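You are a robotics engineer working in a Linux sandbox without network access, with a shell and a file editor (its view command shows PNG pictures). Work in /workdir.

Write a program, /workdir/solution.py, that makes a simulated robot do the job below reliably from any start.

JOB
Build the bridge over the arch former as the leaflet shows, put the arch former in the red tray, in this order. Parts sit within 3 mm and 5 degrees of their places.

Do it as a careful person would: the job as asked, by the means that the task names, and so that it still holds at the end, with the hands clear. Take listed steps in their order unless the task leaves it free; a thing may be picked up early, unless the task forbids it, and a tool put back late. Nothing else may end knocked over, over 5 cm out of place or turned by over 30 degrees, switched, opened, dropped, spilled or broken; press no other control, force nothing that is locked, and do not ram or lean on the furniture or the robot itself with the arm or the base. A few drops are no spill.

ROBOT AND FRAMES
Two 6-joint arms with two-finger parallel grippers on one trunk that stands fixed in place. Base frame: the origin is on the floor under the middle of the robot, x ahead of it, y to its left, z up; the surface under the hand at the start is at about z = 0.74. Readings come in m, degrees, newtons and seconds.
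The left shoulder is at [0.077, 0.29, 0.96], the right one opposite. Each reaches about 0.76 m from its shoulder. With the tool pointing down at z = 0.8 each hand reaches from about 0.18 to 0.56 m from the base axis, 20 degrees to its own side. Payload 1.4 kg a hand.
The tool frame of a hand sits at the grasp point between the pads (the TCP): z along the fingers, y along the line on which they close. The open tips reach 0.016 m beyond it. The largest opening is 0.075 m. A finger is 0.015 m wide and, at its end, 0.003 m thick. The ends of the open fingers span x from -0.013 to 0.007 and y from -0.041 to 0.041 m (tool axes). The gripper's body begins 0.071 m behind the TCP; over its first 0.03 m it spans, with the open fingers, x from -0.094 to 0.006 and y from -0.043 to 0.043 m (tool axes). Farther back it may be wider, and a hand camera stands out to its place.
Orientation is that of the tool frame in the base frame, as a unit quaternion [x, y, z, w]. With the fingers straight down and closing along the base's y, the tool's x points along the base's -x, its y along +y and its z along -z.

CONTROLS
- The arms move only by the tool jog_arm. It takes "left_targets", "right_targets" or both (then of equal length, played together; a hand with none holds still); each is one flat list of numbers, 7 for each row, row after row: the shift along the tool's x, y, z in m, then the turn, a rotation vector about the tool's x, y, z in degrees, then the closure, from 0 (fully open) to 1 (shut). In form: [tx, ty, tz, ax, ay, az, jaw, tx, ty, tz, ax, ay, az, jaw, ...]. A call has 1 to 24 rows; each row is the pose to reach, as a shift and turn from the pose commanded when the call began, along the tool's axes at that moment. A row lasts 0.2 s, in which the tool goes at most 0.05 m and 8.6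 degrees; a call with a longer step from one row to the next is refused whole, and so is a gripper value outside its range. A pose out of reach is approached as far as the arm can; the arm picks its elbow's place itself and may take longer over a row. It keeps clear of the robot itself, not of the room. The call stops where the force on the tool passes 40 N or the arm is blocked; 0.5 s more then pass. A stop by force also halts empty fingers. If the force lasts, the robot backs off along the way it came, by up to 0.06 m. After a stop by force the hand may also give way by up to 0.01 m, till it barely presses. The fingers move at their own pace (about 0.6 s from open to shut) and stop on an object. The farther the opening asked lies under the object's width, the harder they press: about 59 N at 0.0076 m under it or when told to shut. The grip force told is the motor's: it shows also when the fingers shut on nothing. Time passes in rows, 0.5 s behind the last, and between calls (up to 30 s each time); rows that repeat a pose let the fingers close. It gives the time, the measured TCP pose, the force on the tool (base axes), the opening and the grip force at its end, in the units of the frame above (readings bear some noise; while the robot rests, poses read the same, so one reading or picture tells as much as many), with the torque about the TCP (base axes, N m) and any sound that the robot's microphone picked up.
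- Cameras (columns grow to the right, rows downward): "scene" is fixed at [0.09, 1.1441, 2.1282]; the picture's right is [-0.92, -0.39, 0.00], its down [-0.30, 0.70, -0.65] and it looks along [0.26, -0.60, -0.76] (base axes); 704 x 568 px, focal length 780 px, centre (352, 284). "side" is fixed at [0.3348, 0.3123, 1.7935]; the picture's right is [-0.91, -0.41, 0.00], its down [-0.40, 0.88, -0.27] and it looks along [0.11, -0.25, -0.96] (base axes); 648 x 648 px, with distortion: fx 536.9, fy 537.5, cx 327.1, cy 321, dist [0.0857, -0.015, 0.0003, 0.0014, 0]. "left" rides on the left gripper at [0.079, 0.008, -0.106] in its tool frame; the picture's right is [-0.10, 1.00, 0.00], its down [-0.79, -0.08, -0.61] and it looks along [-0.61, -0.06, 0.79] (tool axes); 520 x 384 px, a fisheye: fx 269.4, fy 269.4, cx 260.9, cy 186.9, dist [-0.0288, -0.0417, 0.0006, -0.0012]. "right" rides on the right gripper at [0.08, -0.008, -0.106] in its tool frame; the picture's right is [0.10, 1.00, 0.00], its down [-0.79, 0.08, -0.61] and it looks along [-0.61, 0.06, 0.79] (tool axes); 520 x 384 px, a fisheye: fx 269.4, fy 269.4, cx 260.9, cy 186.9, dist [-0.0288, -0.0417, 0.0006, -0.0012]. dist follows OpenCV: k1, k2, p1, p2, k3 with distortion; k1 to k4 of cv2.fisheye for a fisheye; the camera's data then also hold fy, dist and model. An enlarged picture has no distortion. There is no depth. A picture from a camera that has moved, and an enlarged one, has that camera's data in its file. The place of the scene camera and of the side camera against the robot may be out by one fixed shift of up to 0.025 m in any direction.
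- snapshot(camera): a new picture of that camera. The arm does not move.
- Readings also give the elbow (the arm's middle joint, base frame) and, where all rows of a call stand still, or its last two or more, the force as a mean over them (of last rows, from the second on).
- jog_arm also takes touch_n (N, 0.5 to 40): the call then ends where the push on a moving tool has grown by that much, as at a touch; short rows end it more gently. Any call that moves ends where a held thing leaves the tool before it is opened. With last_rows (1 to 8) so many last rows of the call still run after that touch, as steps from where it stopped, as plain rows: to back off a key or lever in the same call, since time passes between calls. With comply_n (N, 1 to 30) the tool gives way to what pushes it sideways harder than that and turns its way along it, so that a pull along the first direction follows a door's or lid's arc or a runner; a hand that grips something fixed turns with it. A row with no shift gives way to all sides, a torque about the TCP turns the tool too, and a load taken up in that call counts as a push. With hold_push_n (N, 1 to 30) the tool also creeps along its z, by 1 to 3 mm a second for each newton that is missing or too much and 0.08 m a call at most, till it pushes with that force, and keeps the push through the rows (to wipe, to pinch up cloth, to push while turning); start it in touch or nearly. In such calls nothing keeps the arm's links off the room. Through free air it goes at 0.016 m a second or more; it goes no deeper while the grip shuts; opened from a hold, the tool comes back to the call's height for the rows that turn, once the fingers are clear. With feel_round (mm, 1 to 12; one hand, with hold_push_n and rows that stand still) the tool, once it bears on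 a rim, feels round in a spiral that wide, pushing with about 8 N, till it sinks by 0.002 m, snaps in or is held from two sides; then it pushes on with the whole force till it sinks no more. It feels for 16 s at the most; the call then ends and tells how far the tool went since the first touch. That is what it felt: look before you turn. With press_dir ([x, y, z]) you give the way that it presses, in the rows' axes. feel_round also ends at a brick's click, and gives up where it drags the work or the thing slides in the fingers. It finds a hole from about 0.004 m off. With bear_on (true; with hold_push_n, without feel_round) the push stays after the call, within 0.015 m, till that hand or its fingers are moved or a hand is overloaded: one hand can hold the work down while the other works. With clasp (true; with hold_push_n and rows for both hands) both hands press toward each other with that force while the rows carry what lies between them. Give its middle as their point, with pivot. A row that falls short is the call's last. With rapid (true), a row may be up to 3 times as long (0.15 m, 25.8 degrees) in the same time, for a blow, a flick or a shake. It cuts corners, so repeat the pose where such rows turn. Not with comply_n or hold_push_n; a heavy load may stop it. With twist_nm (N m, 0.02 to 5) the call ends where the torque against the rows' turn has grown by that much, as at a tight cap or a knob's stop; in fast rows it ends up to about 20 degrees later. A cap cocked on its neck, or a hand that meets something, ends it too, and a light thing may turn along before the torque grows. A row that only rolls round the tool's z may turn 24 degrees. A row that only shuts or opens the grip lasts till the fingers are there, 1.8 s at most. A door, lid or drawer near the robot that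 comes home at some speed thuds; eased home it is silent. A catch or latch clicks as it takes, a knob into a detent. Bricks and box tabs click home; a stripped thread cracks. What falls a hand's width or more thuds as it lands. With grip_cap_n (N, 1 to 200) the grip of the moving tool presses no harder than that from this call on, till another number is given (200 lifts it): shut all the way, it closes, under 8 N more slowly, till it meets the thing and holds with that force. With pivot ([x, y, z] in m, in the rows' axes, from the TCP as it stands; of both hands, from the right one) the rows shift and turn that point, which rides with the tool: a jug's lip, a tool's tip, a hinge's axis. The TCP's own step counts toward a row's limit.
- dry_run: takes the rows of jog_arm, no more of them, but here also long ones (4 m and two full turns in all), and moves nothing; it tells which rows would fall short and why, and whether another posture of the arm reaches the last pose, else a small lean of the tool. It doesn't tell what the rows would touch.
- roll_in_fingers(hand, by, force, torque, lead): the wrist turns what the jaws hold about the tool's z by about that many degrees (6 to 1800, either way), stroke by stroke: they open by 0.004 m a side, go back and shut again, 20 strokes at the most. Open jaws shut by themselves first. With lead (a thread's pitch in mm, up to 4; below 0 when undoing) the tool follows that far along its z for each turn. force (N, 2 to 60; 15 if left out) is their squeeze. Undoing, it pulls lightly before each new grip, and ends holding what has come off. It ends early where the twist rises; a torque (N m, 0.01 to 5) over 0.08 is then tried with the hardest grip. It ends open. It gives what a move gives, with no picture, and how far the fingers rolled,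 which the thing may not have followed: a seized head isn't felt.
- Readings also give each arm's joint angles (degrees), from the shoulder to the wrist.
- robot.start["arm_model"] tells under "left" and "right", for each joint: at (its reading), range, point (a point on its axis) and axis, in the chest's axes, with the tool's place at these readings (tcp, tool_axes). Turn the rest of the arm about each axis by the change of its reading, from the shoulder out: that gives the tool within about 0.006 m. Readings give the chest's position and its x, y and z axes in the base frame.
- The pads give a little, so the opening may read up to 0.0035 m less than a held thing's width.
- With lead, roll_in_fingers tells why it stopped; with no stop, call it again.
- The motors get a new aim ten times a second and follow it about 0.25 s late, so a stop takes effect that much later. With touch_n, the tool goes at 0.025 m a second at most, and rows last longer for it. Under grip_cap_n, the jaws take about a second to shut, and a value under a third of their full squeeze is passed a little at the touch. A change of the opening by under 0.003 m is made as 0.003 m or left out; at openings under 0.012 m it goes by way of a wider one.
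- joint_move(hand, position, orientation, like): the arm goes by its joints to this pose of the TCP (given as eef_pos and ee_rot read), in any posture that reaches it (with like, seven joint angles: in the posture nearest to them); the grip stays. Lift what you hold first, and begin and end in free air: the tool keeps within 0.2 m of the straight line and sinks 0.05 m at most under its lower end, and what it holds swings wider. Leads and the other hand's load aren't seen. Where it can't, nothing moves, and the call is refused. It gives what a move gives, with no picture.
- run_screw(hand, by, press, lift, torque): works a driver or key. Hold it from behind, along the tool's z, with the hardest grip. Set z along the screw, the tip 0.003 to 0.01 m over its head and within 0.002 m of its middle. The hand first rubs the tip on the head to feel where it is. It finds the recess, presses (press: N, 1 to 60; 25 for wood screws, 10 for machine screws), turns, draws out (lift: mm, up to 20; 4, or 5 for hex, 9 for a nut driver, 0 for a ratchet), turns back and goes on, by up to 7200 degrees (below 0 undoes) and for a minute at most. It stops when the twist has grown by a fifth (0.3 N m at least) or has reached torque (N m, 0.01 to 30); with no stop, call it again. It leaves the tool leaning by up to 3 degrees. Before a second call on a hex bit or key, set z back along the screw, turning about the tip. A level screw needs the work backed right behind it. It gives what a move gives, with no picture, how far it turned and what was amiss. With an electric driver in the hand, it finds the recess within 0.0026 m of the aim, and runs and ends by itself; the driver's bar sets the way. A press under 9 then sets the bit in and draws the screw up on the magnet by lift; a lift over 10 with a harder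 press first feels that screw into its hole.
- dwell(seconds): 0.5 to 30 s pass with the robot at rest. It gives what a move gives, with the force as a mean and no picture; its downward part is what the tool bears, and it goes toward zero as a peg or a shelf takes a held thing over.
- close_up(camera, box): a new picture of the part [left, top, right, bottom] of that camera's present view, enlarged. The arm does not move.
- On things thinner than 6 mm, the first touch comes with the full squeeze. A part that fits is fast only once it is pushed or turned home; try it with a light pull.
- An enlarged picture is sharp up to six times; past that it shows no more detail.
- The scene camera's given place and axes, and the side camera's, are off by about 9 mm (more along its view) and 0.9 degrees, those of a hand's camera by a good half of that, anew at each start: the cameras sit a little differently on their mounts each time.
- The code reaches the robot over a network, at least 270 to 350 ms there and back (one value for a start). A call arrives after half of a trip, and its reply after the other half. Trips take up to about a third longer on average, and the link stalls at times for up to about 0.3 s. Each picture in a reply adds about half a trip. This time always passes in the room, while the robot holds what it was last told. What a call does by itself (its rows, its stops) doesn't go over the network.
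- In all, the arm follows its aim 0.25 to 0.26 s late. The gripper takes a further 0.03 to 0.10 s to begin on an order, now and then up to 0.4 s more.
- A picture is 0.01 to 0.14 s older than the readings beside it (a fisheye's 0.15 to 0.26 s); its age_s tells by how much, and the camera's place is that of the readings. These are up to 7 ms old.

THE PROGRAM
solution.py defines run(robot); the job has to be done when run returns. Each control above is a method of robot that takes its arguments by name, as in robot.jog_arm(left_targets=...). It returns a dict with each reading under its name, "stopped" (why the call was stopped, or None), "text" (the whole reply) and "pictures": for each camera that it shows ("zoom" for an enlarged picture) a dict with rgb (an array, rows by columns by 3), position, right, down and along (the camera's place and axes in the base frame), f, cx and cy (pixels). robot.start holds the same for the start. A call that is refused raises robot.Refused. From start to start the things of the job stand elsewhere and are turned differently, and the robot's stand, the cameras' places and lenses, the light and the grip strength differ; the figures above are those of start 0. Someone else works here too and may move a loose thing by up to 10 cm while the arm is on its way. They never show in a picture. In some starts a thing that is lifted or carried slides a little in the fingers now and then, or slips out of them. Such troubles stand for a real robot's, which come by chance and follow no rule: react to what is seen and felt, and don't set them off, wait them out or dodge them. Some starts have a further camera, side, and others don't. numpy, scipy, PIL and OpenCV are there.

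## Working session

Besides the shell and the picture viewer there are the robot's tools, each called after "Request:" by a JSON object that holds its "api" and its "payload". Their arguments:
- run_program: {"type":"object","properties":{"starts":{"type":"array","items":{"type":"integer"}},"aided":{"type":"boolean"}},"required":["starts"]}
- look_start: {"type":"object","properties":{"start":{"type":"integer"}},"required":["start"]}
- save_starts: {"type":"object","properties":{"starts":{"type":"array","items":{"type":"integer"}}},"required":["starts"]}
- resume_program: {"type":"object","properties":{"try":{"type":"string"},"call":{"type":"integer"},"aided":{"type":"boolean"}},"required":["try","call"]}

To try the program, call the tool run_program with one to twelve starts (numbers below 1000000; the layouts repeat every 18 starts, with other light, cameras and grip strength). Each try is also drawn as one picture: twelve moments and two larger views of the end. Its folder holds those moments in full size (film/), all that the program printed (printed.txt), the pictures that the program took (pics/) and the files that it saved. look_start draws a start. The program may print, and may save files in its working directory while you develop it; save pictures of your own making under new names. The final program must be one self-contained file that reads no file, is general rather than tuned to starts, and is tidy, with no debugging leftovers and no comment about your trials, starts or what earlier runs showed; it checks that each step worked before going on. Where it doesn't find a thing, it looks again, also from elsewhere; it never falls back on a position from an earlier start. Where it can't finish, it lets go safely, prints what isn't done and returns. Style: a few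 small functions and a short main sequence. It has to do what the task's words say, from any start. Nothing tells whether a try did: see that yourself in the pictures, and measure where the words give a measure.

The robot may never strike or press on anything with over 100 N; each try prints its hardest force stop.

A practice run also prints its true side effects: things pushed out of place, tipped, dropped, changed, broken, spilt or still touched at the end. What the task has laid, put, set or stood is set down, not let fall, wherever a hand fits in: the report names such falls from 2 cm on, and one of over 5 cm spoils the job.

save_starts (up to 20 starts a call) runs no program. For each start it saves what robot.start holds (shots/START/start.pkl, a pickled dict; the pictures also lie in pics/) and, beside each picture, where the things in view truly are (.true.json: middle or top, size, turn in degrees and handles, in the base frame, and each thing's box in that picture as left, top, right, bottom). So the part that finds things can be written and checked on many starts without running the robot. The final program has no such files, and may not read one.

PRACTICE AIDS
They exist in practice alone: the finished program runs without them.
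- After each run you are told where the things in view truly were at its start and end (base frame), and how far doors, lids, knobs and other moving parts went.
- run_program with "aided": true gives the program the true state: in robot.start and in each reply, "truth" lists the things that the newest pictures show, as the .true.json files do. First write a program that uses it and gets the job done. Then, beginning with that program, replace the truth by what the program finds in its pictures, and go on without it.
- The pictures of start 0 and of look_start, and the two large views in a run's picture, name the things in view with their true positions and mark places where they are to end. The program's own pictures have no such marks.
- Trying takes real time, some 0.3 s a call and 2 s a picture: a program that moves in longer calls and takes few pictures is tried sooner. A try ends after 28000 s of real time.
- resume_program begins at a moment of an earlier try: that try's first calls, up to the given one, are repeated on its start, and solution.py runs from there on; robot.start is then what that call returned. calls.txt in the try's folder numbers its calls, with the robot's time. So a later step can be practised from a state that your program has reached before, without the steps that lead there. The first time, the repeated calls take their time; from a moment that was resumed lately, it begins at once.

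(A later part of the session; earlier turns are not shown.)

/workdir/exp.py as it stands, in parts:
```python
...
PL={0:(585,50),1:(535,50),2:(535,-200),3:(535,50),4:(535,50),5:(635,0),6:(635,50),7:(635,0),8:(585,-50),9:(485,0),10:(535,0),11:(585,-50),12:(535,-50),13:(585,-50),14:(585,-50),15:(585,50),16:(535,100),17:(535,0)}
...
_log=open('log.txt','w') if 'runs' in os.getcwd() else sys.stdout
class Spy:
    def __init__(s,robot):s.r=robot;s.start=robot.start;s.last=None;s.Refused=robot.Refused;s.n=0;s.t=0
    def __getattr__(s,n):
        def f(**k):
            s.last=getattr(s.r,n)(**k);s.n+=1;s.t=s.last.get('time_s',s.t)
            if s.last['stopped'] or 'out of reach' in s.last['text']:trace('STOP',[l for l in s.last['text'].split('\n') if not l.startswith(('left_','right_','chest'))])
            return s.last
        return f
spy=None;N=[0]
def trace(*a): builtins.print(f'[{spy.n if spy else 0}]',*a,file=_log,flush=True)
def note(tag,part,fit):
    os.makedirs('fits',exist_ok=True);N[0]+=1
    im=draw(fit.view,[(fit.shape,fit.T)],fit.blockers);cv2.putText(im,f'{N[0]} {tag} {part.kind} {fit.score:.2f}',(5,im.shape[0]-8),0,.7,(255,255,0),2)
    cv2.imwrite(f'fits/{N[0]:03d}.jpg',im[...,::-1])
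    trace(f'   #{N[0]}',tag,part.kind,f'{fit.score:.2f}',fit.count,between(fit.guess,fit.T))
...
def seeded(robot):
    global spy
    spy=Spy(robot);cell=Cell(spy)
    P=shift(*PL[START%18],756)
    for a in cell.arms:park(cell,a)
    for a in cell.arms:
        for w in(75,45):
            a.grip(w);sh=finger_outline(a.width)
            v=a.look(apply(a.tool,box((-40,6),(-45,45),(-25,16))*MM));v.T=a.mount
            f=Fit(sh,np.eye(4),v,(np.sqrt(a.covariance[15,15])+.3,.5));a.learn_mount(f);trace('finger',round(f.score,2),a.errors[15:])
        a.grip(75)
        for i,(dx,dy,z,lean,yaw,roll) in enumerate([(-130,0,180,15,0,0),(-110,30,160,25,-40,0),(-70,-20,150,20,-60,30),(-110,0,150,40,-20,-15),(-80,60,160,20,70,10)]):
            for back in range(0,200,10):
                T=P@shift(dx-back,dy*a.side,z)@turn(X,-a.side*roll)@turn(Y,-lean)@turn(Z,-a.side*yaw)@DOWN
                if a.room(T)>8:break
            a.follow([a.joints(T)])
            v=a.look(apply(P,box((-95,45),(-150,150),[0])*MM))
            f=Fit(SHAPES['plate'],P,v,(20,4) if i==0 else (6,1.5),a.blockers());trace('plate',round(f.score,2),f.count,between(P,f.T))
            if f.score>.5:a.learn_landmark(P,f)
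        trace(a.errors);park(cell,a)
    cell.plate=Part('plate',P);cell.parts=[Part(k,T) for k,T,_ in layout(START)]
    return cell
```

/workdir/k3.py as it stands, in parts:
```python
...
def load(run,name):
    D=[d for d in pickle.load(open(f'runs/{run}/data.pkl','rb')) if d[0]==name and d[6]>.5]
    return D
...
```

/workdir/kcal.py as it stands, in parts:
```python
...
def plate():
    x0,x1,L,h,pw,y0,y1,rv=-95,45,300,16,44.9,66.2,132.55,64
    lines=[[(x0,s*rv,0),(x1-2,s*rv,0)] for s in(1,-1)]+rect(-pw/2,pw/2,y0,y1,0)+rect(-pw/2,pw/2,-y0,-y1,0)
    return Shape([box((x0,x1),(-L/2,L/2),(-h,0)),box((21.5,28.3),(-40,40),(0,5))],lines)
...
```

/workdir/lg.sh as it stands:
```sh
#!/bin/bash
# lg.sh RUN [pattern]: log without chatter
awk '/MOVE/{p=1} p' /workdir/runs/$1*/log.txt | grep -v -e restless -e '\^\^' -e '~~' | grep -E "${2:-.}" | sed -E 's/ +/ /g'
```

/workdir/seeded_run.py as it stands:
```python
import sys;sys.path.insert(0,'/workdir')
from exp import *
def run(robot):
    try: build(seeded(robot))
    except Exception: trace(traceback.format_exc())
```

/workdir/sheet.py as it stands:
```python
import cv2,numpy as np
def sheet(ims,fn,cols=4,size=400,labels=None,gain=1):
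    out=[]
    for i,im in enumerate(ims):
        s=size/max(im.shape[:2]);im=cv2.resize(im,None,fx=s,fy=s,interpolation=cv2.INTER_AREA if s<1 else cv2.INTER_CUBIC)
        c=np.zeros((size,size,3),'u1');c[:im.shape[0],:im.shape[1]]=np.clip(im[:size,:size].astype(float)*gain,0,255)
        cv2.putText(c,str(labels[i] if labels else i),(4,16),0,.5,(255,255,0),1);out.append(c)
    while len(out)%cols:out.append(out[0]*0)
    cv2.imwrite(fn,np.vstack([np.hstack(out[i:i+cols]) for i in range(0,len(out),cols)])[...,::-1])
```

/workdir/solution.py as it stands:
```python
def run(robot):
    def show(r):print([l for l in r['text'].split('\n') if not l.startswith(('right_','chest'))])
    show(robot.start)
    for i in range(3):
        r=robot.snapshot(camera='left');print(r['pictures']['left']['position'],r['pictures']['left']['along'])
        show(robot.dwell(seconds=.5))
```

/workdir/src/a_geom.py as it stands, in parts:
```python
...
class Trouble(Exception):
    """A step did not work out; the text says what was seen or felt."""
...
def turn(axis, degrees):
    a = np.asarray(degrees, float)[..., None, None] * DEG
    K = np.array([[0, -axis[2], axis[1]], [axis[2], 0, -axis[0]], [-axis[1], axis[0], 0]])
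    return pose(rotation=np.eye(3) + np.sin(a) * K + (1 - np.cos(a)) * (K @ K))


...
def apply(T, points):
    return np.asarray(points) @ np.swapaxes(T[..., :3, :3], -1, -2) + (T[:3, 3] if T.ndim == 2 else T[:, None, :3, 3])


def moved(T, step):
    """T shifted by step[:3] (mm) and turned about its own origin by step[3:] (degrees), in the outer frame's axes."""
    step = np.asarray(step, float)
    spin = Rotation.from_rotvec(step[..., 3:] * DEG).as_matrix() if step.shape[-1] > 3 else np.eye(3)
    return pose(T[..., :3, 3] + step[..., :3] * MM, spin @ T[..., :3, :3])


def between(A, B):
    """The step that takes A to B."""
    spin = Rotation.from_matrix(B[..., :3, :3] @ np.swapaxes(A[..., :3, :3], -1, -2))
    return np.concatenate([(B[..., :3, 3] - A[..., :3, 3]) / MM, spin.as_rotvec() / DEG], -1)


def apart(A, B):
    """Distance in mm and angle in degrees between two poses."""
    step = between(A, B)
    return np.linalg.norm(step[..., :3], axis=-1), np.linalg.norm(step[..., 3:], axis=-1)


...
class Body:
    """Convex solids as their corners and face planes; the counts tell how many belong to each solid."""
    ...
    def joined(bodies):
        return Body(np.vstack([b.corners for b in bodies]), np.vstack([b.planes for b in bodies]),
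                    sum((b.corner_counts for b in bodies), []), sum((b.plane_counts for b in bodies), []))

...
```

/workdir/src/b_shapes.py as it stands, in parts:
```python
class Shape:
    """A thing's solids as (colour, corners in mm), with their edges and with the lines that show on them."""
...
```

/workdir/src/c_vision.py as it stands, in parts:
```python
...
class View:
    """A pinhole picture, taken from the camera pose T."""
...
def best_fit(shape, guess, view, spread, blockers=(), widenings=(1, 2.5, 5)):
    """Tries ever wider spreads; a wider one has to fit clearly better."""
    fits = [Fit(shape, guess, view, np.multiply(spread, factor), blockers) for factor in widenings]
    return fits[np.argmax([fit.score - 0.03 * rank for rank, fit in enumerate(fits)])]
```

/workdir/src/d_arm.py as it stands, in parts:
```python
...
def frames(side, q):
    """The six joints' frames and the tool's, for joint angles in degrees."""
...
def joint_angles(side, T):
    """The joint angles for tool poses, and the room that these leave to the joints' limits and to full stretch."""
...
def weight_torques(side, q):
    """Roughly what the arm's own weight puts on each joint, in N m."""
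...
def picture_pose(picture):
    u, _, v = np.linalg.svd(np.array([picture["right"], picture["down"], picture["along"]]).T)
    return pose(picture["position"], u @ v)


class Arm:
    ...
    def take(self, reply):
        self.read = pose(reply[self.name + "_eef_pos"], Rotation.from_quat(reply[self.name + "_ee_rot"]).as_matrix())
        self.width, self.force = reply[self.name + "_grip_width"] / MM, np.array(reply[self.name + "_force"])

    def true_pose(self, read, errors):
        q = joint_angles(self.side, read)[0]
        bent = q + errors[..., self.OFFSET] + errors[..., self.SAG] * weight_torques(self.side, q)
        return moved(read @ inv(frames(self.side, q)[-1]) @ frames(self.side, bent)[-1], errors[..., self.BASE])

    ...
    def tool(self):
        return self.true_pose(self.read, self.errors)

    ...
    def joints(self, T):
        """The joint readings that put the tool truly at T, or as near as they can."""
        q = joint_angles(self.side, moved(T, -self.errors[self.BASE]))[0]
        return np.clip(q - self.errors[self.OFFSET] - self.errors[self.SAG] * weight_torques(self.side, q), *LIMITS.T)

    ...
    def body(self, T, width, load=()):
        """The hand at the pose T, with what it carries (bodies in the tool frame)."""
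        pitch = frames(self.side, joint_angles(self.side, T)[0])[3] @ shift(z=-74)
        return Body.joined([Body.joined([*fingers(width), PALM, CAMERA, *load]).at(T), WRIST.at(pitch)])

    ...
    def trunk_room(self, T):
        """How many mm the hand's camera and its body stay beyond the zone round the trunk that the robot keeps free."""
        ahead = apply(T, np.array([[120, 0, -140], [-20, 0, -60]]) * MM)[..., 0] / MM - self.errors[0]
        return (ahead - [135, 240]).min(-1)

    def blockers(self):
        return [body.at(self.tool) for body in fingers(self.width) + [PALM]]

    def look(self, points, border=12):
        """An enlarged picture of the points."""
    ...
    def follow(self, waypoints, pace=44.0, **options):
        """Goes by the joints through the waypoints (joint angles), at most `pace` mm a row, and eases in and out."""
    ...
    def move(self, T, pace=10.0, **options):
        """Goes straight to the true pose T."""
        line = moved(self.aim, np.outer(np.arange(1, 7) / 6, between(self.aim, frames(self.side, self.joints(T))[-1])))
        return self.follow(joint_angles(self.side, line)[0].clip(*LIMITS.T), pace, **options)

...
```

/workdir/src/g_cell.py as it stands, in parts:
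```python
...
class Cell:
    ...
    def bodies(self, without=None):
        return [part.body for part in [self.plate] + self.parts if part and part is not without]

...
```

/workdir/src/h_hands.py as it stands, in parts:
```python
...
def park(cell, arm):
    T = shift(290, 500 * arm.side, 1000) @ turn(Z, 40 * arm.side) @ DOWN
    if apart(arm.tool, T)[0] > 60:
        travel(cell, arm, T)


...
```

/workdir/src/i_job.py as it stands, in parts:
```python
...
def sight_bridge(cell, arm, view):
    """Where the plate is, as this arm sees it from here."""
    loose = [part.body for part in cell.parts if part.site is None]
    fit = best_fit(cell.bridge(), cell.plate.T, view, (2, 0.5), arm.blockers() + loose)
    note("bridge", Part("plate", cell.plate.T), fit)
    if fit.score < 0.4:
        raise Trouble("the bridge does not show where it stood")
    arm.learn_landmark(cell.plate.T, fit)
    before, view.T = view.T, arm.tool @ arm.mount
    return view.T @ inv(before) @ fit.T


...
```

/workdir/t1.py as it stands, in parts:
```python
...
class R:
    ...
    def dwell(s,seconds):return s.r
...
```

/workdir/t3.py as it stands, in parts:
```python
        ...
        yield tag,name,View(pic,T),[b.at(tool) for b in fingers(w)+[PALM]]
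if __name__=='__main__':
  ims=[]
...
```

```bash
cd /workdir; python3 - <<'E'
def sub(f,a,b):
    s=open(f).read();assert s.count(a)==1,(f,a,s.count(a));open(f,'w').write(s.replace(a,b))
sub('exp.py','''s.last=getattr(s.r,n)(**k);s.n+=1;''','''s.last=getattr(s.r,n)(**k);s.n+=1;s.keep(n,k,s.last);''')
sub('exp.py','''    def __getattr__(s,n):
        def f(**k):''','''    def keep(s,n,k,r):
        if s.rec:pickle.dump((n,k,{**r,'pictures':{c:{a:b for a,b in p.items() if a!='rgb'} for c,p in r.get('pictures',{}).items()}}),s.rec);s.rec.flush()
    def __getattr__(s,n):
        def f(**k):''')
sub('exp.py','''s.n=0;s.t=0''','''s.n=0;s.t=0;s.rec=None if isinstance(robot,Replay) else open('rec.pkl','wb');s.keep('start',{},robot.start)''')
sub('exp.py','''class Spy:''','''class Done(BaseException):pass
def records(d):
    f=open(d+'/rec.pkl','rb')
    while True:
        try:yield pickle.load(f)
        except EOFError:return
class Replay:
    class Refused(Exception):pass
    def __init__(s,run,upto=10**9):
        global START
        s.d=_g.glob(f'/workdir/runs/{run}*')[0];s.it=records(s.d);s.start=next(s.it)[2];s.z=iter(sorted(_g.glob(s.d+'/pics/*zoom.png'),key=lambda f:int(os.path.basename(f).split('_')[0])));s.left=upto
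        START=int(s.d.split('start')[-1])
    def __getattr__(s,n):
        def f(**k):
            s.left-=1;m,k0,r=next(s.it,(None,)*3);s.asked=(n,k)
            if m!=n or s.left<0:raise Done(f'{n} asked, {m} recorded')
            if 'zoom' in r['pictures']:r['pictures']['zoom']['rgb']=cv2.imread(next(s.z))[...,::-1]
            return r
        return f
class Spy:''')
sub('exp.py','''    os.makedirs('fits',exist_ok=True);N[0]+=1''','''    os.makedirs(FITS,exist_ok=True);N[0]+=1;LAST[N[0]]=fit;LAST.pop(N[0]-12,0)''')
sub('exp.py',"f'fits/{N[0]:03d}.jpg'","f'{FITS}/{N[0]:03d}.jpg'")
sub('exp.py','spy=None;N=[0]',"spy=None;N=[0];LAST={};FITS='fits' if 'runs' in os.getcwd() else '/workdir/runs/replay/fits'")
sub('src/i_job.py','''    before, view.T =''','''    trace("errors", arm.errors)
    before, view.T =''')
sub('src/d_arm.py','''        line = moved(self.aim''','''        if apart(self.aim, frames(self.side, self.joints(T))[-1])[0] > 65:
            raise Trouble(f"long move {between(self.aim, frames(self.side, self.joints(T))[-1])}")
        line = moved(self.aim''')
E
cp seeded_run.py solution.py
```

```text
(no output)
```

Request:
{"api": "run_program", "payload": {"starts": [1]}}

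```text
start 1: the program ran to its end; ended at 460 s after 273 calls; force stops 2, the hardest at 40 N; side effects: bridge stone5 is still touched; picture: runs/017_start1/film.png
truly, at the start (base frame, m): abutment block middle [0.347, -0.221, 0.764], turned -14.0 degrees; abutment block middle [0.307, -0.306, 0.764], turned 24.0 degrees; arch stone middle [0.387, -0.024, 0.753], turned -62.0 degrees; arch stone middle [0.388, 0.077, 0.753], turned 10.0 degrees; arch stone middle [0.334, 0.392, 0.753], turned -173.0 degrees; arch stone middle [0.379, 0.325, 0.753], turned 21.0 degrees; arch stone middle [0.608, 0.218, 0.753], turned 175.0 degrees; arch stone middle [0.341, 0.238, 0.753], turned -147.0 degrees; keystone middle [0.536, 0.415, 0.753], turned 86.0 degrees; bridge pier middle [0.396, -0.142, 0.772], turned 23.0 degrees; bridge pier middle [0.46, -0.125, 0.772], turned 9.0 degrees; road deck middle [0.316, 0.033, 0.749], turned -91.0 degrees; model lamp post middle [0.417, -0.263, 0.77], turned 70.0 degrees; arch former middle [0.533, 0.114, 0.786], turned -10.0 degrees; red tray top [0.54, -0.285, 0.744], turned -90.0 degrees; red tray middle [0.54, -0.285, 0.752], turned -90.0 degrees
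truly, at the end (base frame, m): abutment block middle [0.53, -0.05, 0.774], turned -90.0 degrees; abutment block middle [0.534, 0.231, 0.772], turned 73.0 degrees; arch stone middle [0.53, -0.021, 0.795], turned 90.0 degrees; arch stone middle [0.532, -0.001, 0.814], turned 90.0 degrees; arch stone middle [0.334, 0.392, 0.753], turned -173.0 degrees; arch stone middle [0.544, 0.153, 0.767], turned 116.0 degrees; arch stone middle [0.608, 0.218, 0.753], turned 175.0 degrees; arch stone middle [0.568, 0.118, 0.811], turned 86.0 degrees; keystone middle [0.536, 0.415, 0.753], turned 86.0 degrees; bridge pier middle [0.396, -0.142, 0.772], turned 23.0 degrees; bridge pier middle [0.46, -0.125, 0.772], turned 9.0 degrees; road deck middle [0.316, 0.033, 0.749], turned -91.0 degrees; model lamp post middle [0.417, -0.263, 0.77], turned 70.0 degrees; arch former middle [0.492, 0.049, 0.786], turned -90.0 degrees; red tray top [0.54, -0.285, 0.744], turned -90.0 degrees; leaflet middle [0.817, 0.044, 0.873], turned -102.0 degrees
```

```bash
cd /workdir; ./lg.sh 017_start1 | grep -v File | tail -22
```

```text
[254] errors [ 4.76 2.1 3.48 -0.03 0.14 -0.63 -0.55 0.97 -3.38 0. -0. 0.19 0.22 -0.14 0. 5.76 -6.24 1.13 -0.02 -0.01 -0.38]
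[254] #85 built stone 0.87 115 [ 2.2 1.22 -0.93 -1.29 0.34 0.35]
[254] SITS stone [ 2.2 1.21 -0.93 -1.29 0.34 0.35] 0.87
[254] MOVE left stone w44 twist 0 from [350.07 234.11] to [535. 92.97 802.54] last=True tilt 0 lean d6
[255] LAG [ 1.88 -1.08 -2.1 0.27 -0.19 0.43] 22 [-42. 16. 81. 82. 89. 2.]
[256] LAG [-0.45 -0.46 2.11 0.15 0. 0.05] 12 [ 1. 42. 97. 62. 75. 31.]
[258] #86 lying stone 0.95 178 [-5.55 7.31 -2.74 -0.22 0.19 -0.04]
[258] MOVE left stone w44 twist 0 from [334. 392.] to [535. 92.97 802.54] last=True tilt 0 lean d6
[262] #87 lying stone 0.93 179 [ 2.75 7.07 -0.81 -0.2 0.58 -0.41]
[262] MOVE left stone w44 twist 0 from [344.51 241.42] to [535. 92.97 802.54] last=True tilt 0 lean d6
[266] #88 lying stone 0.95 180 [-0.11 -0.5 -0.46 -0.17 0.12 -0.07]
[268] #89 lying stone 0.87 192 [ 0.41 0.62 -0.68 0.09 0.09 0.1 ]
[271] LAG [ 1.27 -0.8 -2.96 -0.04 -0.28 0.04] 9 [-0. 45. 98. 59. 75. 30.]
[272] #90 held stone 0.78 197 [-0.91 -0.12 -0.55 0.71 2.48 -0.33]
[273] STOP ['time_s: 460.3', "left joints allow a turn about the tool's z of: [50.0, 0.0]", 'stops so far: 2, the hardest at 40 N', 'stopped in row 24 (left hand): the force on the tool passed its limit at 40 N (the readings are from after the stop); the commanded pose is now the measured one']
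[273] Traceback (most recent call last):
 try: build(seeded(robot))
 carry_out(cell, plan(cell, [part for part in cell.loose() if part.kind == kind], *goals_for(kind, cell.plate.T @ site)), site)
 build_in(cell, move, site)
 travel(cell, arm, shift(z=35) @ move.goal @ inv(arm.held))
 raise Trouble(f"the {arm.name} arm was stopped on its way: {stopped}")
exp.Trouble: the left arm was stopped on its way: stopped in row 24 (left hand): the force on the tool passed its limit at 40 N (the readings are from after the stop); the commanded pose is now the measured one
```

```bash
cd /workdir; ./lg.sh 017_start1 'MOVE|errors|STOP|SITS|miss|lag|bridge' | cut -c1-170 | head -64
```

```text
[46] MOVE left former w40 twist 0 from [538.56 145.51] to [535. 50. 756.] last=True tilt 0 lean d12
[59] #5 bridge plate 0.74 268 [ 5.34 -6.39 1.6 -0.36 0.08 -0.28]
[59] errors [17.19 9.34 0.25 0.06 2.25 -0.87 5.01 -1.08 -1.22 0. -0.09 -0.09 -0.18 0.01 0. -0.35 3.11 -0.31 -0.27 -0.32 -0. ]
[62] #7 bridge plate 0.77 307 [ 1.38 -3.54 0.17 -0.26 -0.04 -0.2 ]
[62] errors [15.69 11.18 2.15 0.09 3.03 -1.11 4.96 -1.01 -1.11 0. -0.12 -0.1 -0.34 0.06 0. -0.38 3.18 -0.33 -0.25 -0.3 0.02]
[62] hover miss [ 1.43 0.26 -0.53 0.25 -0.34 -0.17]
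[63] lag [-1.62 0.38 1.57 0.11 0.11 -0.41] [-2.1 1.8 1.4]
[65] #9 bridge plate 0.80 311 [ 0.15 -1.85 -0.46 -0.14 -0.1 -0.14]
[65] errors [15.61 11.59 2.83 0.08 3.14 -1.06 4.95 -0.98 -1.08 0. -0.12 -0.11 -0.42 0.11 0. -0.38 3.21 -0.33 -0.24 -0.3 0.03]
[65] end miss [-0.74 -0.15 1.65 -0.04 0.16 -0.62]
[67] STOP ['time_s: 108.2', "left joints allow a turn about the tool's z of: [50.0, -10.0]", 'stops so far: 1, the hardest at 40 N', 'stopped in row 10 (left hand): the f
[71] #10 bridge plate 0.81 323 [ 1.04 -0.7 1.02 -0.15 -0.17 -0.08]
[71] errors [15.55 11.73 2.7 0.09 3.1 -1.07 5. -0.97 -1.04 0. -0.12 -0.11 -0.42 0.12 0. -0.38 3.21 -0.33 -0.24 -0.3 0.03]
[71] SITS former [-5.39 1.8 0.27 -0.17 -0.01 -0.1 ] 0.86
[71] MOVE right abutment w44 twist 0 from [ 307. -306.] to [394. 158. 740.] last=False tilt 0 lean d24
[88] MOVE left abutment w44 twist 0 from [394. 158.] to [534.97 149.3 751.15] last=True tilt 3 lean d3
[104] #20 bridge plate 0.84 365 [-3.62 5.89 -2.49 0.28 0.11 0.05]
[104] errors [17.67 11.82 -2.47 0.35 2.52 -2.79 6.01 -0.99 -0.8 0. -0.08 -0.01 0.15 0.33 0. -0.28 3.29 -0.33 -0.23 -0.36 0.03]
[107] #22 bridge plate 0.85 352 [-1.97 1.6 -1.55 -0.02 -0.06 -0.08]
[107] errors [18.36 10.97 -4.72 0.32 2.11 -3.43 6.48 -1. -0.79 0. -0.06 0.04 0.3 0.37 0. -0.27 3.34 -0.33 -0.22 -0.37 0.03]
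[107] hover miss [ 0.58 2.26 -0.46 -0.01 0.19 -0.12]
[108] lag [ 0.94 0.6 1.94 -0.11 0.11 -0.06] [ 2. -0.6 4.3]
[109] lag [ 2.2 1.77 1.96 0.24 -0.38 0.04] [1.9 0.3 3.2]
[110] lag [ 1.71 1.34 3.64 0.39 -0.38 0.05] [ 2.2 -0.6 5.5]
[111] lag [ 1.64 2.27 5.02 1.45 -0.76 0.15] [-1.8 -0.1 6.1]
[113] #24 bridge plate 0.82 342 [ 0.22 2.18 -1.64 -0.34 0.05 0.22]
[113] errors [18.38 10.27 -4.8 0.35 1.98 -3.66 6.62 -0.97 -0.82 0. -0.05 0.06 0.31 0.29 0. -0.29 3.37 -0.37 -0.21 -0.36 0.04]
[113] end miss [ 1.85 3.45 5.24 2.05 -0.72 -0.36]
[116] #26 bridge plate 0.82 341 [ 0.19 1.02 0.41 -0.03 -0.17 0.06]
[116] errors [18.61 9.86 -5.01 0.35 1.95 -3.65 6.67 -0.98 -0.83 0. -0.05 0.06 0.32 0.3 0. -0.29 3.38 -0.36 -0.21 -0.36 0.04]
[116] hover miss [ 0.56 1.56 -2.96 -0.07 0.22 0.15]
[117] lag [ 0. 0.23 1.8 0.05 0.01 -0.01] [-0.9 0.3 2.3]
[118] lag [ 1.47 1.3 1.82 0.31 -0.4 0.17] [2.7 0.2 2.2]
[119] lag [ 0.98 1.77 3.3 0.37 -0.31 0.34] [ 1. -0.8 5.4]
[120] lag [ 1.43 2.2 4.87 1.28 -0.37 0.09] [ 1.9 -1.7 6.2]
[122] #28 bridge plate 0.82 333 [ 0.76 1.04 -0.69 -0.32 0.03 0.16]
[122] errors [18.47 9.62 -4.65 0.39 1.95 -3.65 6.69 -0.94 -0.83 0. -0.05 0.06 0.31 0.24 0. -0.3 3.4 -0.38 -0.21 -0.35 0.05]
[122] end miss [ 2.06 4.09 5.75 1.86 -0.52 -0.03]
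[125] #30 bridge plate 0.82 346 [-0.38 -0.64 0.68 -0.06 -0.18 -0.06]
[125] errors [18.76 9.6 -4.63 0.37 1.97 -3.62 6.69 -0.95 -0.83 0. -0.05 0.05 0.31 0.24 0. -0.3 3.41 -0.38 -0.2 -0.35 0.05]
[125] hover miss [ 2.43 1.07 -1.3 -0.35 -0.14 -0.12]
[126] lag [-0.31 0.76 1.74 0.1 -0.1 -0.17] [ 2.7 -1.2 2. ]
[127] lag [ 1.26 1.83 1.97 0.46 -0.26 -0.3 ] [ 3. -0.1 1.2]
[128] lag [ 0.47 1.9 3.04 0.84 -0.01 -0.11] [-2.2 1.4 2.1]
[129] lag [ 0.61 2.73 4.91 1.56 -0.4 0.2 ] [ 1.5 -2.8 6.4]
[131] #32 bridge plate 0.81 331 [ 0.81 0.78 -0.51 -0.28 0.03 0.16]
[131] errors [18.61 9.44 -4.28 0.4 1.97 -3.61 6.7 -0.91 -0.84 0. -0.05 0.05 0.3 0.2 0. -0.31 3.42 -0.39 -0.2 -0.34 0.05]
[131] end miss [ 1.27 3.66 5.69 1.99 -0.7 -0.04]
[134] #34 bridge plate 0.84 350 [-0.07 0.17 0.27 0.01 -0.08 -0.01]
[134] errors [18.74 9.33 -4.26 0.4 1.98 -3.59 6.7 -0.92 -0.83 0. -0.05 0.05 0.3 0.21 0. -0.31 3.42 -0.39 -0.2 -0.34 0.05]
[134] hover miss [ 1.01 1.13 -1.28 -0.01 0.13 -0.11]
[135] lag [ 0.09 -0.01 2.16 -0.09 0.37 -0.18] [ 1.2 -1.6 4. ]
[136] lag [ 1.65 0.76 2.19 0.1 -0.12 -0.08] [ 3.6 -1.6 3.5]
[137] lag [ 0.96 0.83 3.66 0.01 -0.04 -0.09] [ 0.8 -0.5 3.8]
[138] lag [ 0.7 1.75 5.33 1.22 -0.58 0.18] [ 1.8 -1.6 7.2]
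[140] #36 bridge plate 0.82 334 [ 0.38 0.75 -0.44 -0.22 0.07 0.15]
[140] errors [18.68 9.19 -4.06 0.43 1.98 -3.6 6.7 -0.89 -0.84 0. -0.05 0.05 0.3 0.19 0. -0.32 3.42 -0.4 -0.2 -0.34 0.05]
[140] end miss [ 1.43 3.23 5.99 1.7 -0.51 -0. ]
[144] #37 bridge plate 0.79 384 [-0.43 -0.69 1.78 0.07 -0.13 -0.09]
[144] errors [18.97 9.38 -3.81 0.43 2.13 -3.57 6.59 -0.9 -0.82 0. -0.05 0.05 0.27 0.19 0. -0.31 3.43 -0.39 -0.2 -0.34 0.06]
[144] SITS abutment [-0.15 3.05 3.29 5.55 0.09 -0.05] 0.69
[144] MOVE right abutment w44 twist 0 from [ 347. -221.] to [534.97 -49.3 751.15] last=True tilt 3 lean u7
[157] #43 bridge plate 0.87 233 [-4.65 1.36 -3.36 -0.33 -0.11 0.47]
[157] errors [ 2.51 4.24 1.79 -0.21 0.05 -0.36 -0.45 1. -3.67 0. 0. 0.1 0.39 0.05 0. 6.07 -6.08 1.4 0.02 -0.18 -0.32]
```

```bash
cd /workdir
sed -i 's/P=shift(\*PL\[START%18\],756)/P=shift(*PL[START%18],756)@shift(-5)/' exp.py
cat > solution.py <<'E'
import sys;sys.path.insert(0,'/workdir')
from exp import *
import exp
def run(robot):
    cell=seeded(robot);rng=np.random.default_rng(1);P=cell.plate.T;spy=exp.spy
    pts=np.array([p.middle for p in cell.parts]+[P[:3,3]]*3)
    obst=Body.joined([HEADROOM,LEAFLET.at(P),*cell.bodies()])
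    for a in cell.arms:
        Q=[]
        while len(Q)<48:
            q=np.array([rng.uniform(-25,58),rng.uniform(0,85),rng.choice([rng.uniform(22,45),rng.uniform(45,130)]),rng.uniform(0,85),rng.uniform(65,115),rng.uniform(-90,90)])
            T=frames(a.side,q)[-1]
            if not(.84<T[2,3]<.93) or T[2,2]>-.6 or a.trunk_room(T)<10 or a.body(a.true_pose(T,a.errors),75).gap(obst)<25:continue
            c=apply(inv(T@a.mount),pts);c=c[:,:2]/np.maximum(c[:,2:],1e-3)
            if ((abs(c[:,0])<.75)&(c[:,1]<-.05)&(c[:,1]>-.9)).sum()>=4:Q.append(q)
        cur=joint_angles(a.side,a.aim)[0]
        while Q:
            cur=Q.pop(int(np.argmin([abs(q-cur).max() for q in Q])))
            try:
                stopped=a.follow([cur],30)
                a.take(spy.dwell(seconds=1.0))
                v=a.look(apply(a.tool@a.mount,box((-.7,.7),(-1,.1),[1])))
                trace('POSE',a.name,cur.round(),a.force,stopped)
            except Trouble as e:trace(e)
        park(cell,a)
E
```

```text
(no output)
```

Request:
{"api": "run_program", "payload": {"starts": [1,9]}}

```text
start 1: the program ran to its end; ended at 582 s after 392 calls; force stops 2, the hardest at 40 N; side effects: none; picture: runs/018_start1/film.png
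truly, at the start (base frame, m): abutment block middle [0.347, -0.221, 0.764], turned -14.0 degrees; abutment block middle [0.307, -0.306, 0.764], turned 24.0 degrees; arch stone middle [0.387, -0.024, 0.753], turned -62.0 degrees; arch stone middle [0.388, 0.077, 0.753], turned 10.0 degrees; arch stone middle [0.334, 0.392, 0.753], turned -173.0 degrees; arch stone middle [0.379, 0.325, 0.753], turned 21.0 degrees; arch stone middle [0.608, 0.218, 0.753], turned 175.0 degrees; arch stone middle [0.341, 0.238, 0.753], turned -147.0 degrees; keystone middle [0.536, 0.415, 0.753], turned 86.0 degrees; bridge pier middle [0.396, -0.142, 0.772], turned 23.0 degrees; bridge pier middle [0.46, -0.125, 0.772], turned 9.0 degrees; road deck middle [0.316, 0.033, 0.749], turned -91.0 degrees; model lamp post middle [0.417, -0.263, 0.77], turned 70.0 degrees; arch former middle [0.533, 0.114, 0.786], turned -10.0 degrees; red tray top [0.54, -0.285, 0.744], turned -90.0 degrees; red tray middle [0.54, -0.285, 0.752], turned -90.0 degrees
truly, at the end (base frame, m): abutment block middle [0.347, -0.221, 0.764], turned -14.0 degrees; abutment block middle [0.307, -0.306, 0.764], turned 24.0 degrees; arch stone middle [0.387, -0.024, 0.753], turned -62.0 degrees; arch stone middle [0.388, 0.077, 0.753], turned 10.0 degrees; arch stone middle [0.334, 0.392, 0.753], turned -173.0 degrees; arch stone middle [0.379, 0.325, 0.753], turned 21.0 degrees; arch stone middle [0.608, 0.218, 0.753], turned 175.0 degrees; arch stone middle [0.341, 0.238, 0.753], turned -147.0 degrees; keystone middle [0.536, 0.415, 0.753], turned 86.0 degrees; bridge pier middle [0.396, -0.142, 0.772], turned 23.0 degrees; bridge pier middle [0.46, -0.125, 0.772], turned 9.0 degrees; road deck middle [0.316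, 0.033, 0.749], turned -91.0 degrees; model lamp post middle [0.417, -0.263, 0.77], turned 70.0 degrees; arch former middle [0.533, 0.114, 0.786], turned -10.0 degrees; red tray top [0.54, -0.285, 0.744], turned -90.0 degrees; red tray middle [0.54, -0.285, 0.752], turned -90.0 degrees

start 9: the program ran to its end; ended at 622 s after 403 calls; force stops 0; side effects: none; picture: runs/018_start9/film.png
truly, at the start (base frame, m): abutment block middle [0.303, -0.242, 0.764], turned -97.0 degrees; abutment block middle [0.233, -0.34, 0.764], turned 91.0 degrees; arch stone middle [0.336, 0.262, 0.753], turned 43.0 degrees; arch stone middle [0.242, 0.194, 0.753], turned 124.0 degrees; arch stone middle [0.367, 0.349, 0.753], turned -161.0 degrees; arch stone middle [0.309, 0.143, 0.753], turned -103.0 degrees; arch stone middle [0.533, 0.435, 0.753], turned -112.0 degrees; arch stone middle [0.434, 0.467, 0.753], turned 76.0 degrees; keystone middle [0.525, 0.272, 0.753], turned 0.0 degrees; bridge pier middle [0.32, -0.446, 0.772], turned 53.0 degrees; bridge pier middle [0.364, -0.321, 0.772], turned -45.0 degrees; road deck middle [0.291, -0.043, 0.749], turned -66.0 degrees; model lamp post middle [0.331, -0.375, 0.77], turned -164.0 degrees; arch former middle [0.53, 0.099, 0.786], turned 41.0 degrees; red tray top [0.49, -0.335, 0.744], turned -90.0 degrees; red tray middle [0.49, -0.335, 0.752], turned -90.0 degrees
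truly, at the end (base frame, m): abutment block middle [0.272, -0.19, 0.764], turned -99.0 degrees; abutment block middle [0.233, -0.34, 0.764], turned 91.0 degrees; arch stone middle [0.336, 0.262, 0.753], turned 43.0 degrees; arch stone middle [0.242, 0.194, 0.753], turned 124.0 degrees; arch stone middle [0.367, 0.349, 0.753], turned -161.0 degrees; arch stone middle [0.309, 0.143, 0.753], turned -103.0 degrees; arch stone middle [0.533, 0.435, 0.753], turned -112.0 degrees; arch stone middle [0.434, 0.467, 0.753], turned 76.0 degrees; keystone middle [0.525, 0.272, 0.753], turned 0.0 degrees; bridge pier middle [0.32, -0.446, 0.772], turned 53.0 degrees; bridge pier middle [0.364, -0.321, 0.772], turned -45.0 degrees; road deck middle [0.291, -0.043, 0.749], turned -66.0 degrees; model lamp post middle [0.331, -0.375, 0.77], turned -164.0 degrees; arch former middle [0.53, 0.099, 0.786], turned 41.0 degrees; red tray top [0.49, -0.335, 0.744], turned -90.0 degrees; red tray middle [0.49, -0.335, 0.752], turned -90.0 degrees
```

```bash
cd /workdir; export OMP_NUM_THREADS=1; cat > e1.py <<'E'
from exp import *
import exp
from lib import layout
def collect(run):
    R=Replay(run);cell=seeded(R);spy=exp.spy;P=cell.plate.T
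    solids=[(c,apply(inv(P)@p.T,k)/MM) for p in [cell.plate]+cell.parts for c,k in p.shape.solids if p.kind not in('lamp',)]
    sh=Shape(solids,cell.plate.shape.lines);out=[];last=None;pic=None
    def flush():
        a=[a for a in cell.arms if a.name==pic[0]][0];a.take(last);a.read=picture_pose(pic[1])@inv(a.given_mount)
        v=View(pic[1],a.tool@a.mount);f=best_fit(sh,P,v,(4,1),a.blockers())
        C=P@inv(f.T)@v.T
        out.append(dict(name=a.name,side=a.side,read=a.read,C=C,score=f.score,n=f.count,info=f.information,q=np.delete(last[a.name+'_joint angles'],2),force=a.force,given=a.given_mount,mount=a.mount,errors=a.errors,P=P,stop=stop))
    stop=None
    for n,k,r in R.it:
        if n=='close_up':r['pictures']['zoom']['rgb']=cv2.imread(next(R.z))[...,::-1];pic=(k['camera'],r['pictures']['zoom'])
        else:
            if pic:flush();pic=None;stop=None
            last=r;stop=stop or r['stopped']
    return out
for run in('018_start1','018_start9'):
    exp._log=open('/dev/null','w');D=collect(run);pickle.dump(D,open(f'/tmp/{run}.pkl','wb'))
    print(run,len(D),np.percentile([d['score'] for d in D],[5,50,95]))
D=pickle.load(open('/tmp/018_start1.pkl','rb'))
for d in sorted([d for d in D if d['name']=='left'],key=lambda d:d['q'][2]):
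    T=d['C']@inv(d['mount']);h=turn(Z,d['side']*d['q'][0])[:3,:3];e=between(d['read'],T);qt=joint_angles(d['side'],T)[0]
    print(d['q'].round().astype(int),f"{d['score']:.2f}",(h@e[:3]).round(1),(qt-d['q']).round(1),(h@d['force']).round(),'STOP' if d['stop'] else '')
E
python3 e1.py | sed -E 's/ +/ /g'
```

```text
018_start1 96 [0.58 0.69 0.79]
018_start9 96 [0.49 0.71 0.82]
[ 43 66 23 70 74 -33] 0.57 [-20.4 12.4 -13.1] [-1.5 -0.2 2.6 3.3 -1.2 -3.6] [-25. -1. -8.] 
[ 32 72 25 72 94 -60] 0.70 [-19.5 8.9 -8.9] [-1.2 -0.8 2.6 2.7 -0.8 -2.6] [ 1. -0. -1.] STOP
[24 69 26 73 90 87] 0.73 [-20.3 10.4 -10. ] [-1.6 3.6 -5.4 7.3 -1.8 -2.8] [ 4. -1. -1.] STOP
[24 68 27 73 90 87] 0.72 [-17.4 10.2 -10.3] [-1.5 3.7 -5.6 6.6 -1.6 -2.8] [-20. -0. -7.] 
[40 69 28 59 69 68] 0.51 [-17. 15.1 -10.4] [-1.8 3.7 -6.1 8.1 -1.6 -3.4] [ 2. -0. 1.] 
[49 61 32 66 81 49] 0.57 [-14.9 18.2 -10. ] [-2.2 5.8 -9.9 9.6 -1.4 -3.7] [-2. -0. -0.] 
[43 66 32 50 69 55] 0.53 [-12.7 17.9 -13.2] [ -1.9 9.8 -18.2 15. -1.5 -3.5] [4. 0. 0.] 
[37 61 32 59 67 -2] 0.62 [-12.7 15.8 -9.5] [ -1.8 9.8 -18.3 14.5 -1.3 -3.3] [-3. -1. 0.] 
[56 63 35 66 79 10] 0.63 [-15.7 19.8 -7.4] [-2.3 4.9 -8.3 9. -1.1 -3.9] [3. 1. 1.] 
[14 56 36 78 82 40] 0.73 [-8.1 6.1 -4. ] [ -0.9 7.8 -14. 10.6 -1.1 -2.3] [ 2. 0. -0.] 
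[23 60 40 74 79 10] 0.63 [-8.7 9.9 -0.7] [ -1.2 5.5 -10. 9. -0.7 -2.3] [-3. -1. -0.] 
[-12 54 40 79 72 -6] 0.74 [-3. -1. -1.4] [ -0.2 9.4 -16.9 11.9 -1.5 -1.5] [-2. -1. -3.] 
[40 62 42 76 80 66] 0.63 [-10.8 16.3 -1.1] [-2. 4.9 -8.5 8.5 -0.6 -3.2] [ 4. -1. 1.] 
[ 32 57 42 67 68 -50] 0.61 [-10.3 10.5 -5.2] [-1.2 4.5 -7.5 8.1 -0.5 -2.8] [ 4. -1. -0.] 
[ 30 59 43 64 111 83] 0.73 [-10.3 8.2 -7.8] [ -1.2 5.7 -10. 8.7 -1.2 -2.7] [-3. -0. 0.] 
[ 39 53 47 81 98 -58] 0.67 [-6.9 11.6 -2.1] [-1.6 4.7 -7.8 7.4 -0.4 -2.6] [-1. 1. -0.] 
[ 24 49 52 80 81 -44] 0.66 [-4.6 6.9 0.6] [-1. 4.6 -7.8 7.5 -0.6 -2.4] [ 1. 0. -1.] 
[ 35 48 61 79 105 62] 0.74 [-5.2 10.5 2.7] [-1.7 4.7 -7.9 7.5 -0.9 -2.9] [-0. -0. 0.] 
[ 46 45 62 75 70 -75] 0.58 [-7.7 15.7 -1.1] [-2.1 4.3 -6.6 8. 0. -3.8] [3. 0. 0.] 
[49 45 62 71 91 81] 0.63 [-12.1 16.8 -1.1] [-2.4 2.8 -4.2 6.2 -0.8 -3.5] [-3. 1. -0.] 
[ 53 44 71 36 101 44] 0.62 [-14.2 18. -12. ] [-2.4 2.2 -2.8 5.3 -2. -3.7] [-3. 0. 1.] 
[39 42 73 56 83 2] 0.68 [-8.7 15.5 -2.5] [-2.1 3.2 -4.7 6.4 -0.9 -3.2] [1. 1. 1.] 
[23 41 73 40 86 13] 0.71 [-6.9 10.2 -6.8] [-1.3 3.4 -5.1 6.5 -1.1 -2.5] [-2. -0. 0.] 
[ 30 37 80 51 89 -84] 0.70 [-6.1 7.4 -5.7] [-1.4 3.1 -4.5 6. -0.9 -2.8] [1. 0. 0.] 
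[ -3 31 81 71 78 -28] 0.70 [0.3 1. 2.7] [-0.7 4.1 -5.9 6. -1.3 -1.8] [-2. -1. 0.] 
[ 34 30 81 39 101 52] 0.73 [ -9. 13.5 -10.9] [-2.2 3. -3.9 5.6 -2.2 -3.4] [-0. -0. -0.] 
[57 40 87 8 87 49] 0.60 [-13.9 19.4 -18.6] [-2.5 1.9 -2.2 6. -2.3 -3.8] [1. 0. 0.] 
[27 37 88 59 78 45] 0.74 [-2.6 12.4 3.4] [-2. 3.4 -5.3 6.6 -0.7 -3. ] [-1. 0. 0.] 
[ 56 34 92 66 113 -42] 0.71 [-7. 15.3 0.9] [-2.6 2.4 -2.7 4.3 -0.1 -3.5] [-1. -1. 1.] 
[-1 22 96 68 88 -5] 0.75 [0.2 1.2 5.2] [-0.6 3.6 -5.1 5.5 -1.2 -1.7] [ 2. -0. -1.] 
[ 28 26 97 15 102 49] 0.75 [ -7.1 8.1 -16.5] [-1.4 2.6 -2.6 4.3 -1.8 -2.8] [-1. 0. 1.] 
[ 56 22 98 72 102 -84] 0.69 [-7.8 13.8 -2. ] [-2.7 2.8 -2.4 4.3 0.1 -3.5] [1. 1. 0.] 
[-18 21 98 58 73 -70] 0.77 [-2. -5.7 -1. ] [ 0.2 3.4 -4.2 5. -1.5 -0.8] [ 1. 0. -1.] 
[ 46 15 106 28 98 22] 0.62 [-11.9 15.3 -10.8] [-2.6 2.2 -1.7 4.3 -2. -3.9] [ 1. -1. 0.] 
[-24 14 114 58 70 -45] 0.64 [ 1.6 -8.1 2.7] [ 0.8 3.9 -4.5 4.6 -1.7 -0.8] [-1. -1. -0.] 
[ 44 20 114 4 66 52] 0.65 [ -8.6 15.5 -15.2] [-2.5 2.5 -2.5 5.9 -2.5 -4.1] [ 3. -1. -0.] 
[ 38 12 114 16 111 86] 0.77 [ -7.8 12.8 -15.7] [-2.7 2.5 -2.3 4. -2.8 -3.8] [-2. 0. -0.] 
[ 28 18 115 23 115 26] 0.75 [-5.9 8.6 -6.9] [-1.9 2.9 -3.5 4.9 -2. -3.5] [ 0. -0. 0.] 
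[ 42 12 117 38 95 -72] 0.66 [-8.1 11.9 -8.3] [-2.6 2.5 -1.8 3.6 -1.1 -3.7] [-0. -0. 0.] 
[ 13 5 118 50 78 61] 0.72 [-3.5 6.4 0.7] [-1.7 3.7 -4. 5.3 -1.3 -2.9] [-1. -0. -0.] 
[ 42 14 119 5 106 11] 0.70 [ -8.6 14.4 -14. ] [-2.7 2.5 -2.3 4.5 -2.7 -3.6] [ 1. -1. 0.] 
[ 45 6 119 39 99 -51] 0.77 [-8.4 10.3 -7.5] [-2.4 2.5 -1.6 3.5 -1.2 -3.8] [ 1. -0. -1.] 
[ 25 6 120 23 86 -20] 0.69 [-5.9 7.9 -9.4] [-1.6 3. -2.7 4.5 -1.6 -2.9] [ 1. -0. 1.] 
[ 26 10 121 7 103 90] 0.76 [ -3.6 6.7 -18.1] [-1.7 3.2 -3. 4.5 -2.3 -3.1] [ 1. -1. -1.] 
[ 53 2 122 30 99 -40] 0.67 [-11.5 14.8 -9.7] [-3.2 2.1 -1.2 3.9 -2. -4.3] [ 0. -0. -0.] 
[ 41 4 126 17 73 -51] 0.66 [ -8.2 12. -12. ] [-2.6 2.9 -2.1 4.8 -1.9 -3.9] [ 1. -0. -1.] 
[ 15 3 127 30 94 47] 0.72 [-5.6 5.4 -5. ] [-1.7 3.5 -3.3 4.6 -2. -3.3] [ 1. 0. -0.] 
[ 31 5 128 1 89 16] 0.71 [ -5.7 10.6 -14.7] [-2.3 3.1 -2.7 4.8 -2.6 -3.3] [ 1. -0. -1.] 
```

```bash
cd /workdir; export OMP_NUM_THREADS=1; cat > e2.py <<'E'
from lib import *
from scipy.optimize import least_squares
sets=[]
for run in('018_start1','018_start9'):
    D=pickle.load(open(f'/tmp/{run}.pkl','rb'))
    for n in('left','right'):
        d=[x for x in D if x['name']==n and x['score']>.55]
        side=d[0]['side'];read=np.array([x['read'] for x in d]);q=joint_angles(side,read)[0]
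        sets.append(dict(side=side,read=read,q=q,C=np.array([x['C'] for x in d]),given=d[0]['given'],e=d[0]['errors'],tau=weight_torques(side,q),name=run+n))
def jac(side,q):
    F=frames(side,q);axes=[-side*Z,Y,Y,Y,side*X,side*Z];tip=F[6][...,:3,3]
    A=[F[j][...,:3,:3]@axes[j] for j in range(6)]
    return np.stack([np.concatenate([np.cross(A[j],tip-F[j][...,:3,3]),A[j]],-1) for j in range(6)],-1)
def dls(J,v,lam,w):
    W=np.array([1,1,1,w,w,w]);J=J*W[:,None]
    return (np.swapaxes(J,-1,-2)@np.linalg.solve(J@np.swapaxes(J,-1,-2)+lam**2*np.eye(6),np.broadcast_to(v*W,J.shape[:-1])[...,None]))[...,0]/DEG
def model(s,e,g,mode):
    q=s['q'];side=s['side'];b=q+e[3:9]+e[9:15]*s['tau'];v=np.r_[e[:3]*MM,0,0,0]
    if mode=='rigid':return moved(frames(side,b)[-1],e[:3])
    if mode=='atq':return frames(side,b+dls(jac(side,q),v,g[0],g[1]))[-1]
    if mode=='atb':return frames(side,b+dls(jac(side,b),v,g[0],g[1]))[-1]
    if mode=='attrue':
        t=b
        for i in range(25):t=t+.4*(b+dls(jac(side,t),v,g[0],g[1])-t)
        return frames(side,t)[-1]
    if mode.startswith('it'):
        goal=moved(frames(side,b)[-1],e[:3]);t=b
        for i in range(int(mode[2:])):t=t+dls(jac(side,t),between(frames(side,t)[-1],goal)*[MM,MM,MM,DEG,DEG,DEG],g[0],g[1])
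        return frames(side,t)[-1]
def res1(s,e,g,mode):
    m=moved(s['given'],e[15:]);return between(model(s,e,g,mode),s['C']@inv(m))
def fit(s,g,mode):
    f=lambda e:np.r_[(res1(s,e,g,mode)*[1,1,1,4,4,4]).ravel(),(e[:15]/Arm.DOUBT[:15]),(e[15:]-s['e'][15:])/[.5,.5,.5,.2,.2,.2]]
    return least_squares(f,s['e'],loss='soft_l1',max_nfev=15)
if __name__=='__main__':
  for mode,g in [('rigid',0)]+[(m,(l,w)) for m in('atq','atb','it2','it4') for l,w in((.005,1),(.01,1),(.02,1),(.03,1),(.02,.3))]:
    print(mode,g,[round(fit(s,g,mode).cost) for s in sets],flush=True)
E
python3 e2.py
```

```text
rigid 0 [184, 113, 92, 42]
atq (0.005, 1) [137, 112, 85, 40]
atq (0.01, 1) [132, 112, 85, 41]
atq (0.02, 1) [137, 110, 82, 49]
atq (0.03, 1) [141, 109, 81, 65]
atq (0.02, 0.3) [154, 111, 82, 56]
atb (0.005, 1) [126, 112, 81, 39]
atb (0.01, 1) [123, 112, 81, 39]
atb (0.02, 1) [130, 110, 79, 47]
atb (0.03, 1) [134, 109, 79, 63]
atb (0.02, 0.3) [147, 111, 79, 54]
it2 (0.005, 1) [133, 113, 91, 41]
it2 (0.01, 1) [129, 113, 88, 41]
it2 (0.02, 1) [130, 112, 85, 43]
it2 (0.03, 1) [129, 112, 82, 47]
it2 (0.02, 0.3) [151, 112, 84, 44]
it4 (0.005, 1) [137, 113, 93, 42]
it4 (0.01, 1) [133, 113, 90, 42]
it4 (0.02, 1) [134, 113, 89, 42]
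it4 (0.03, 1) [133, 113, 86, 42]
it4 (0.02, 0.3) [154, 113, 88, 42]
```

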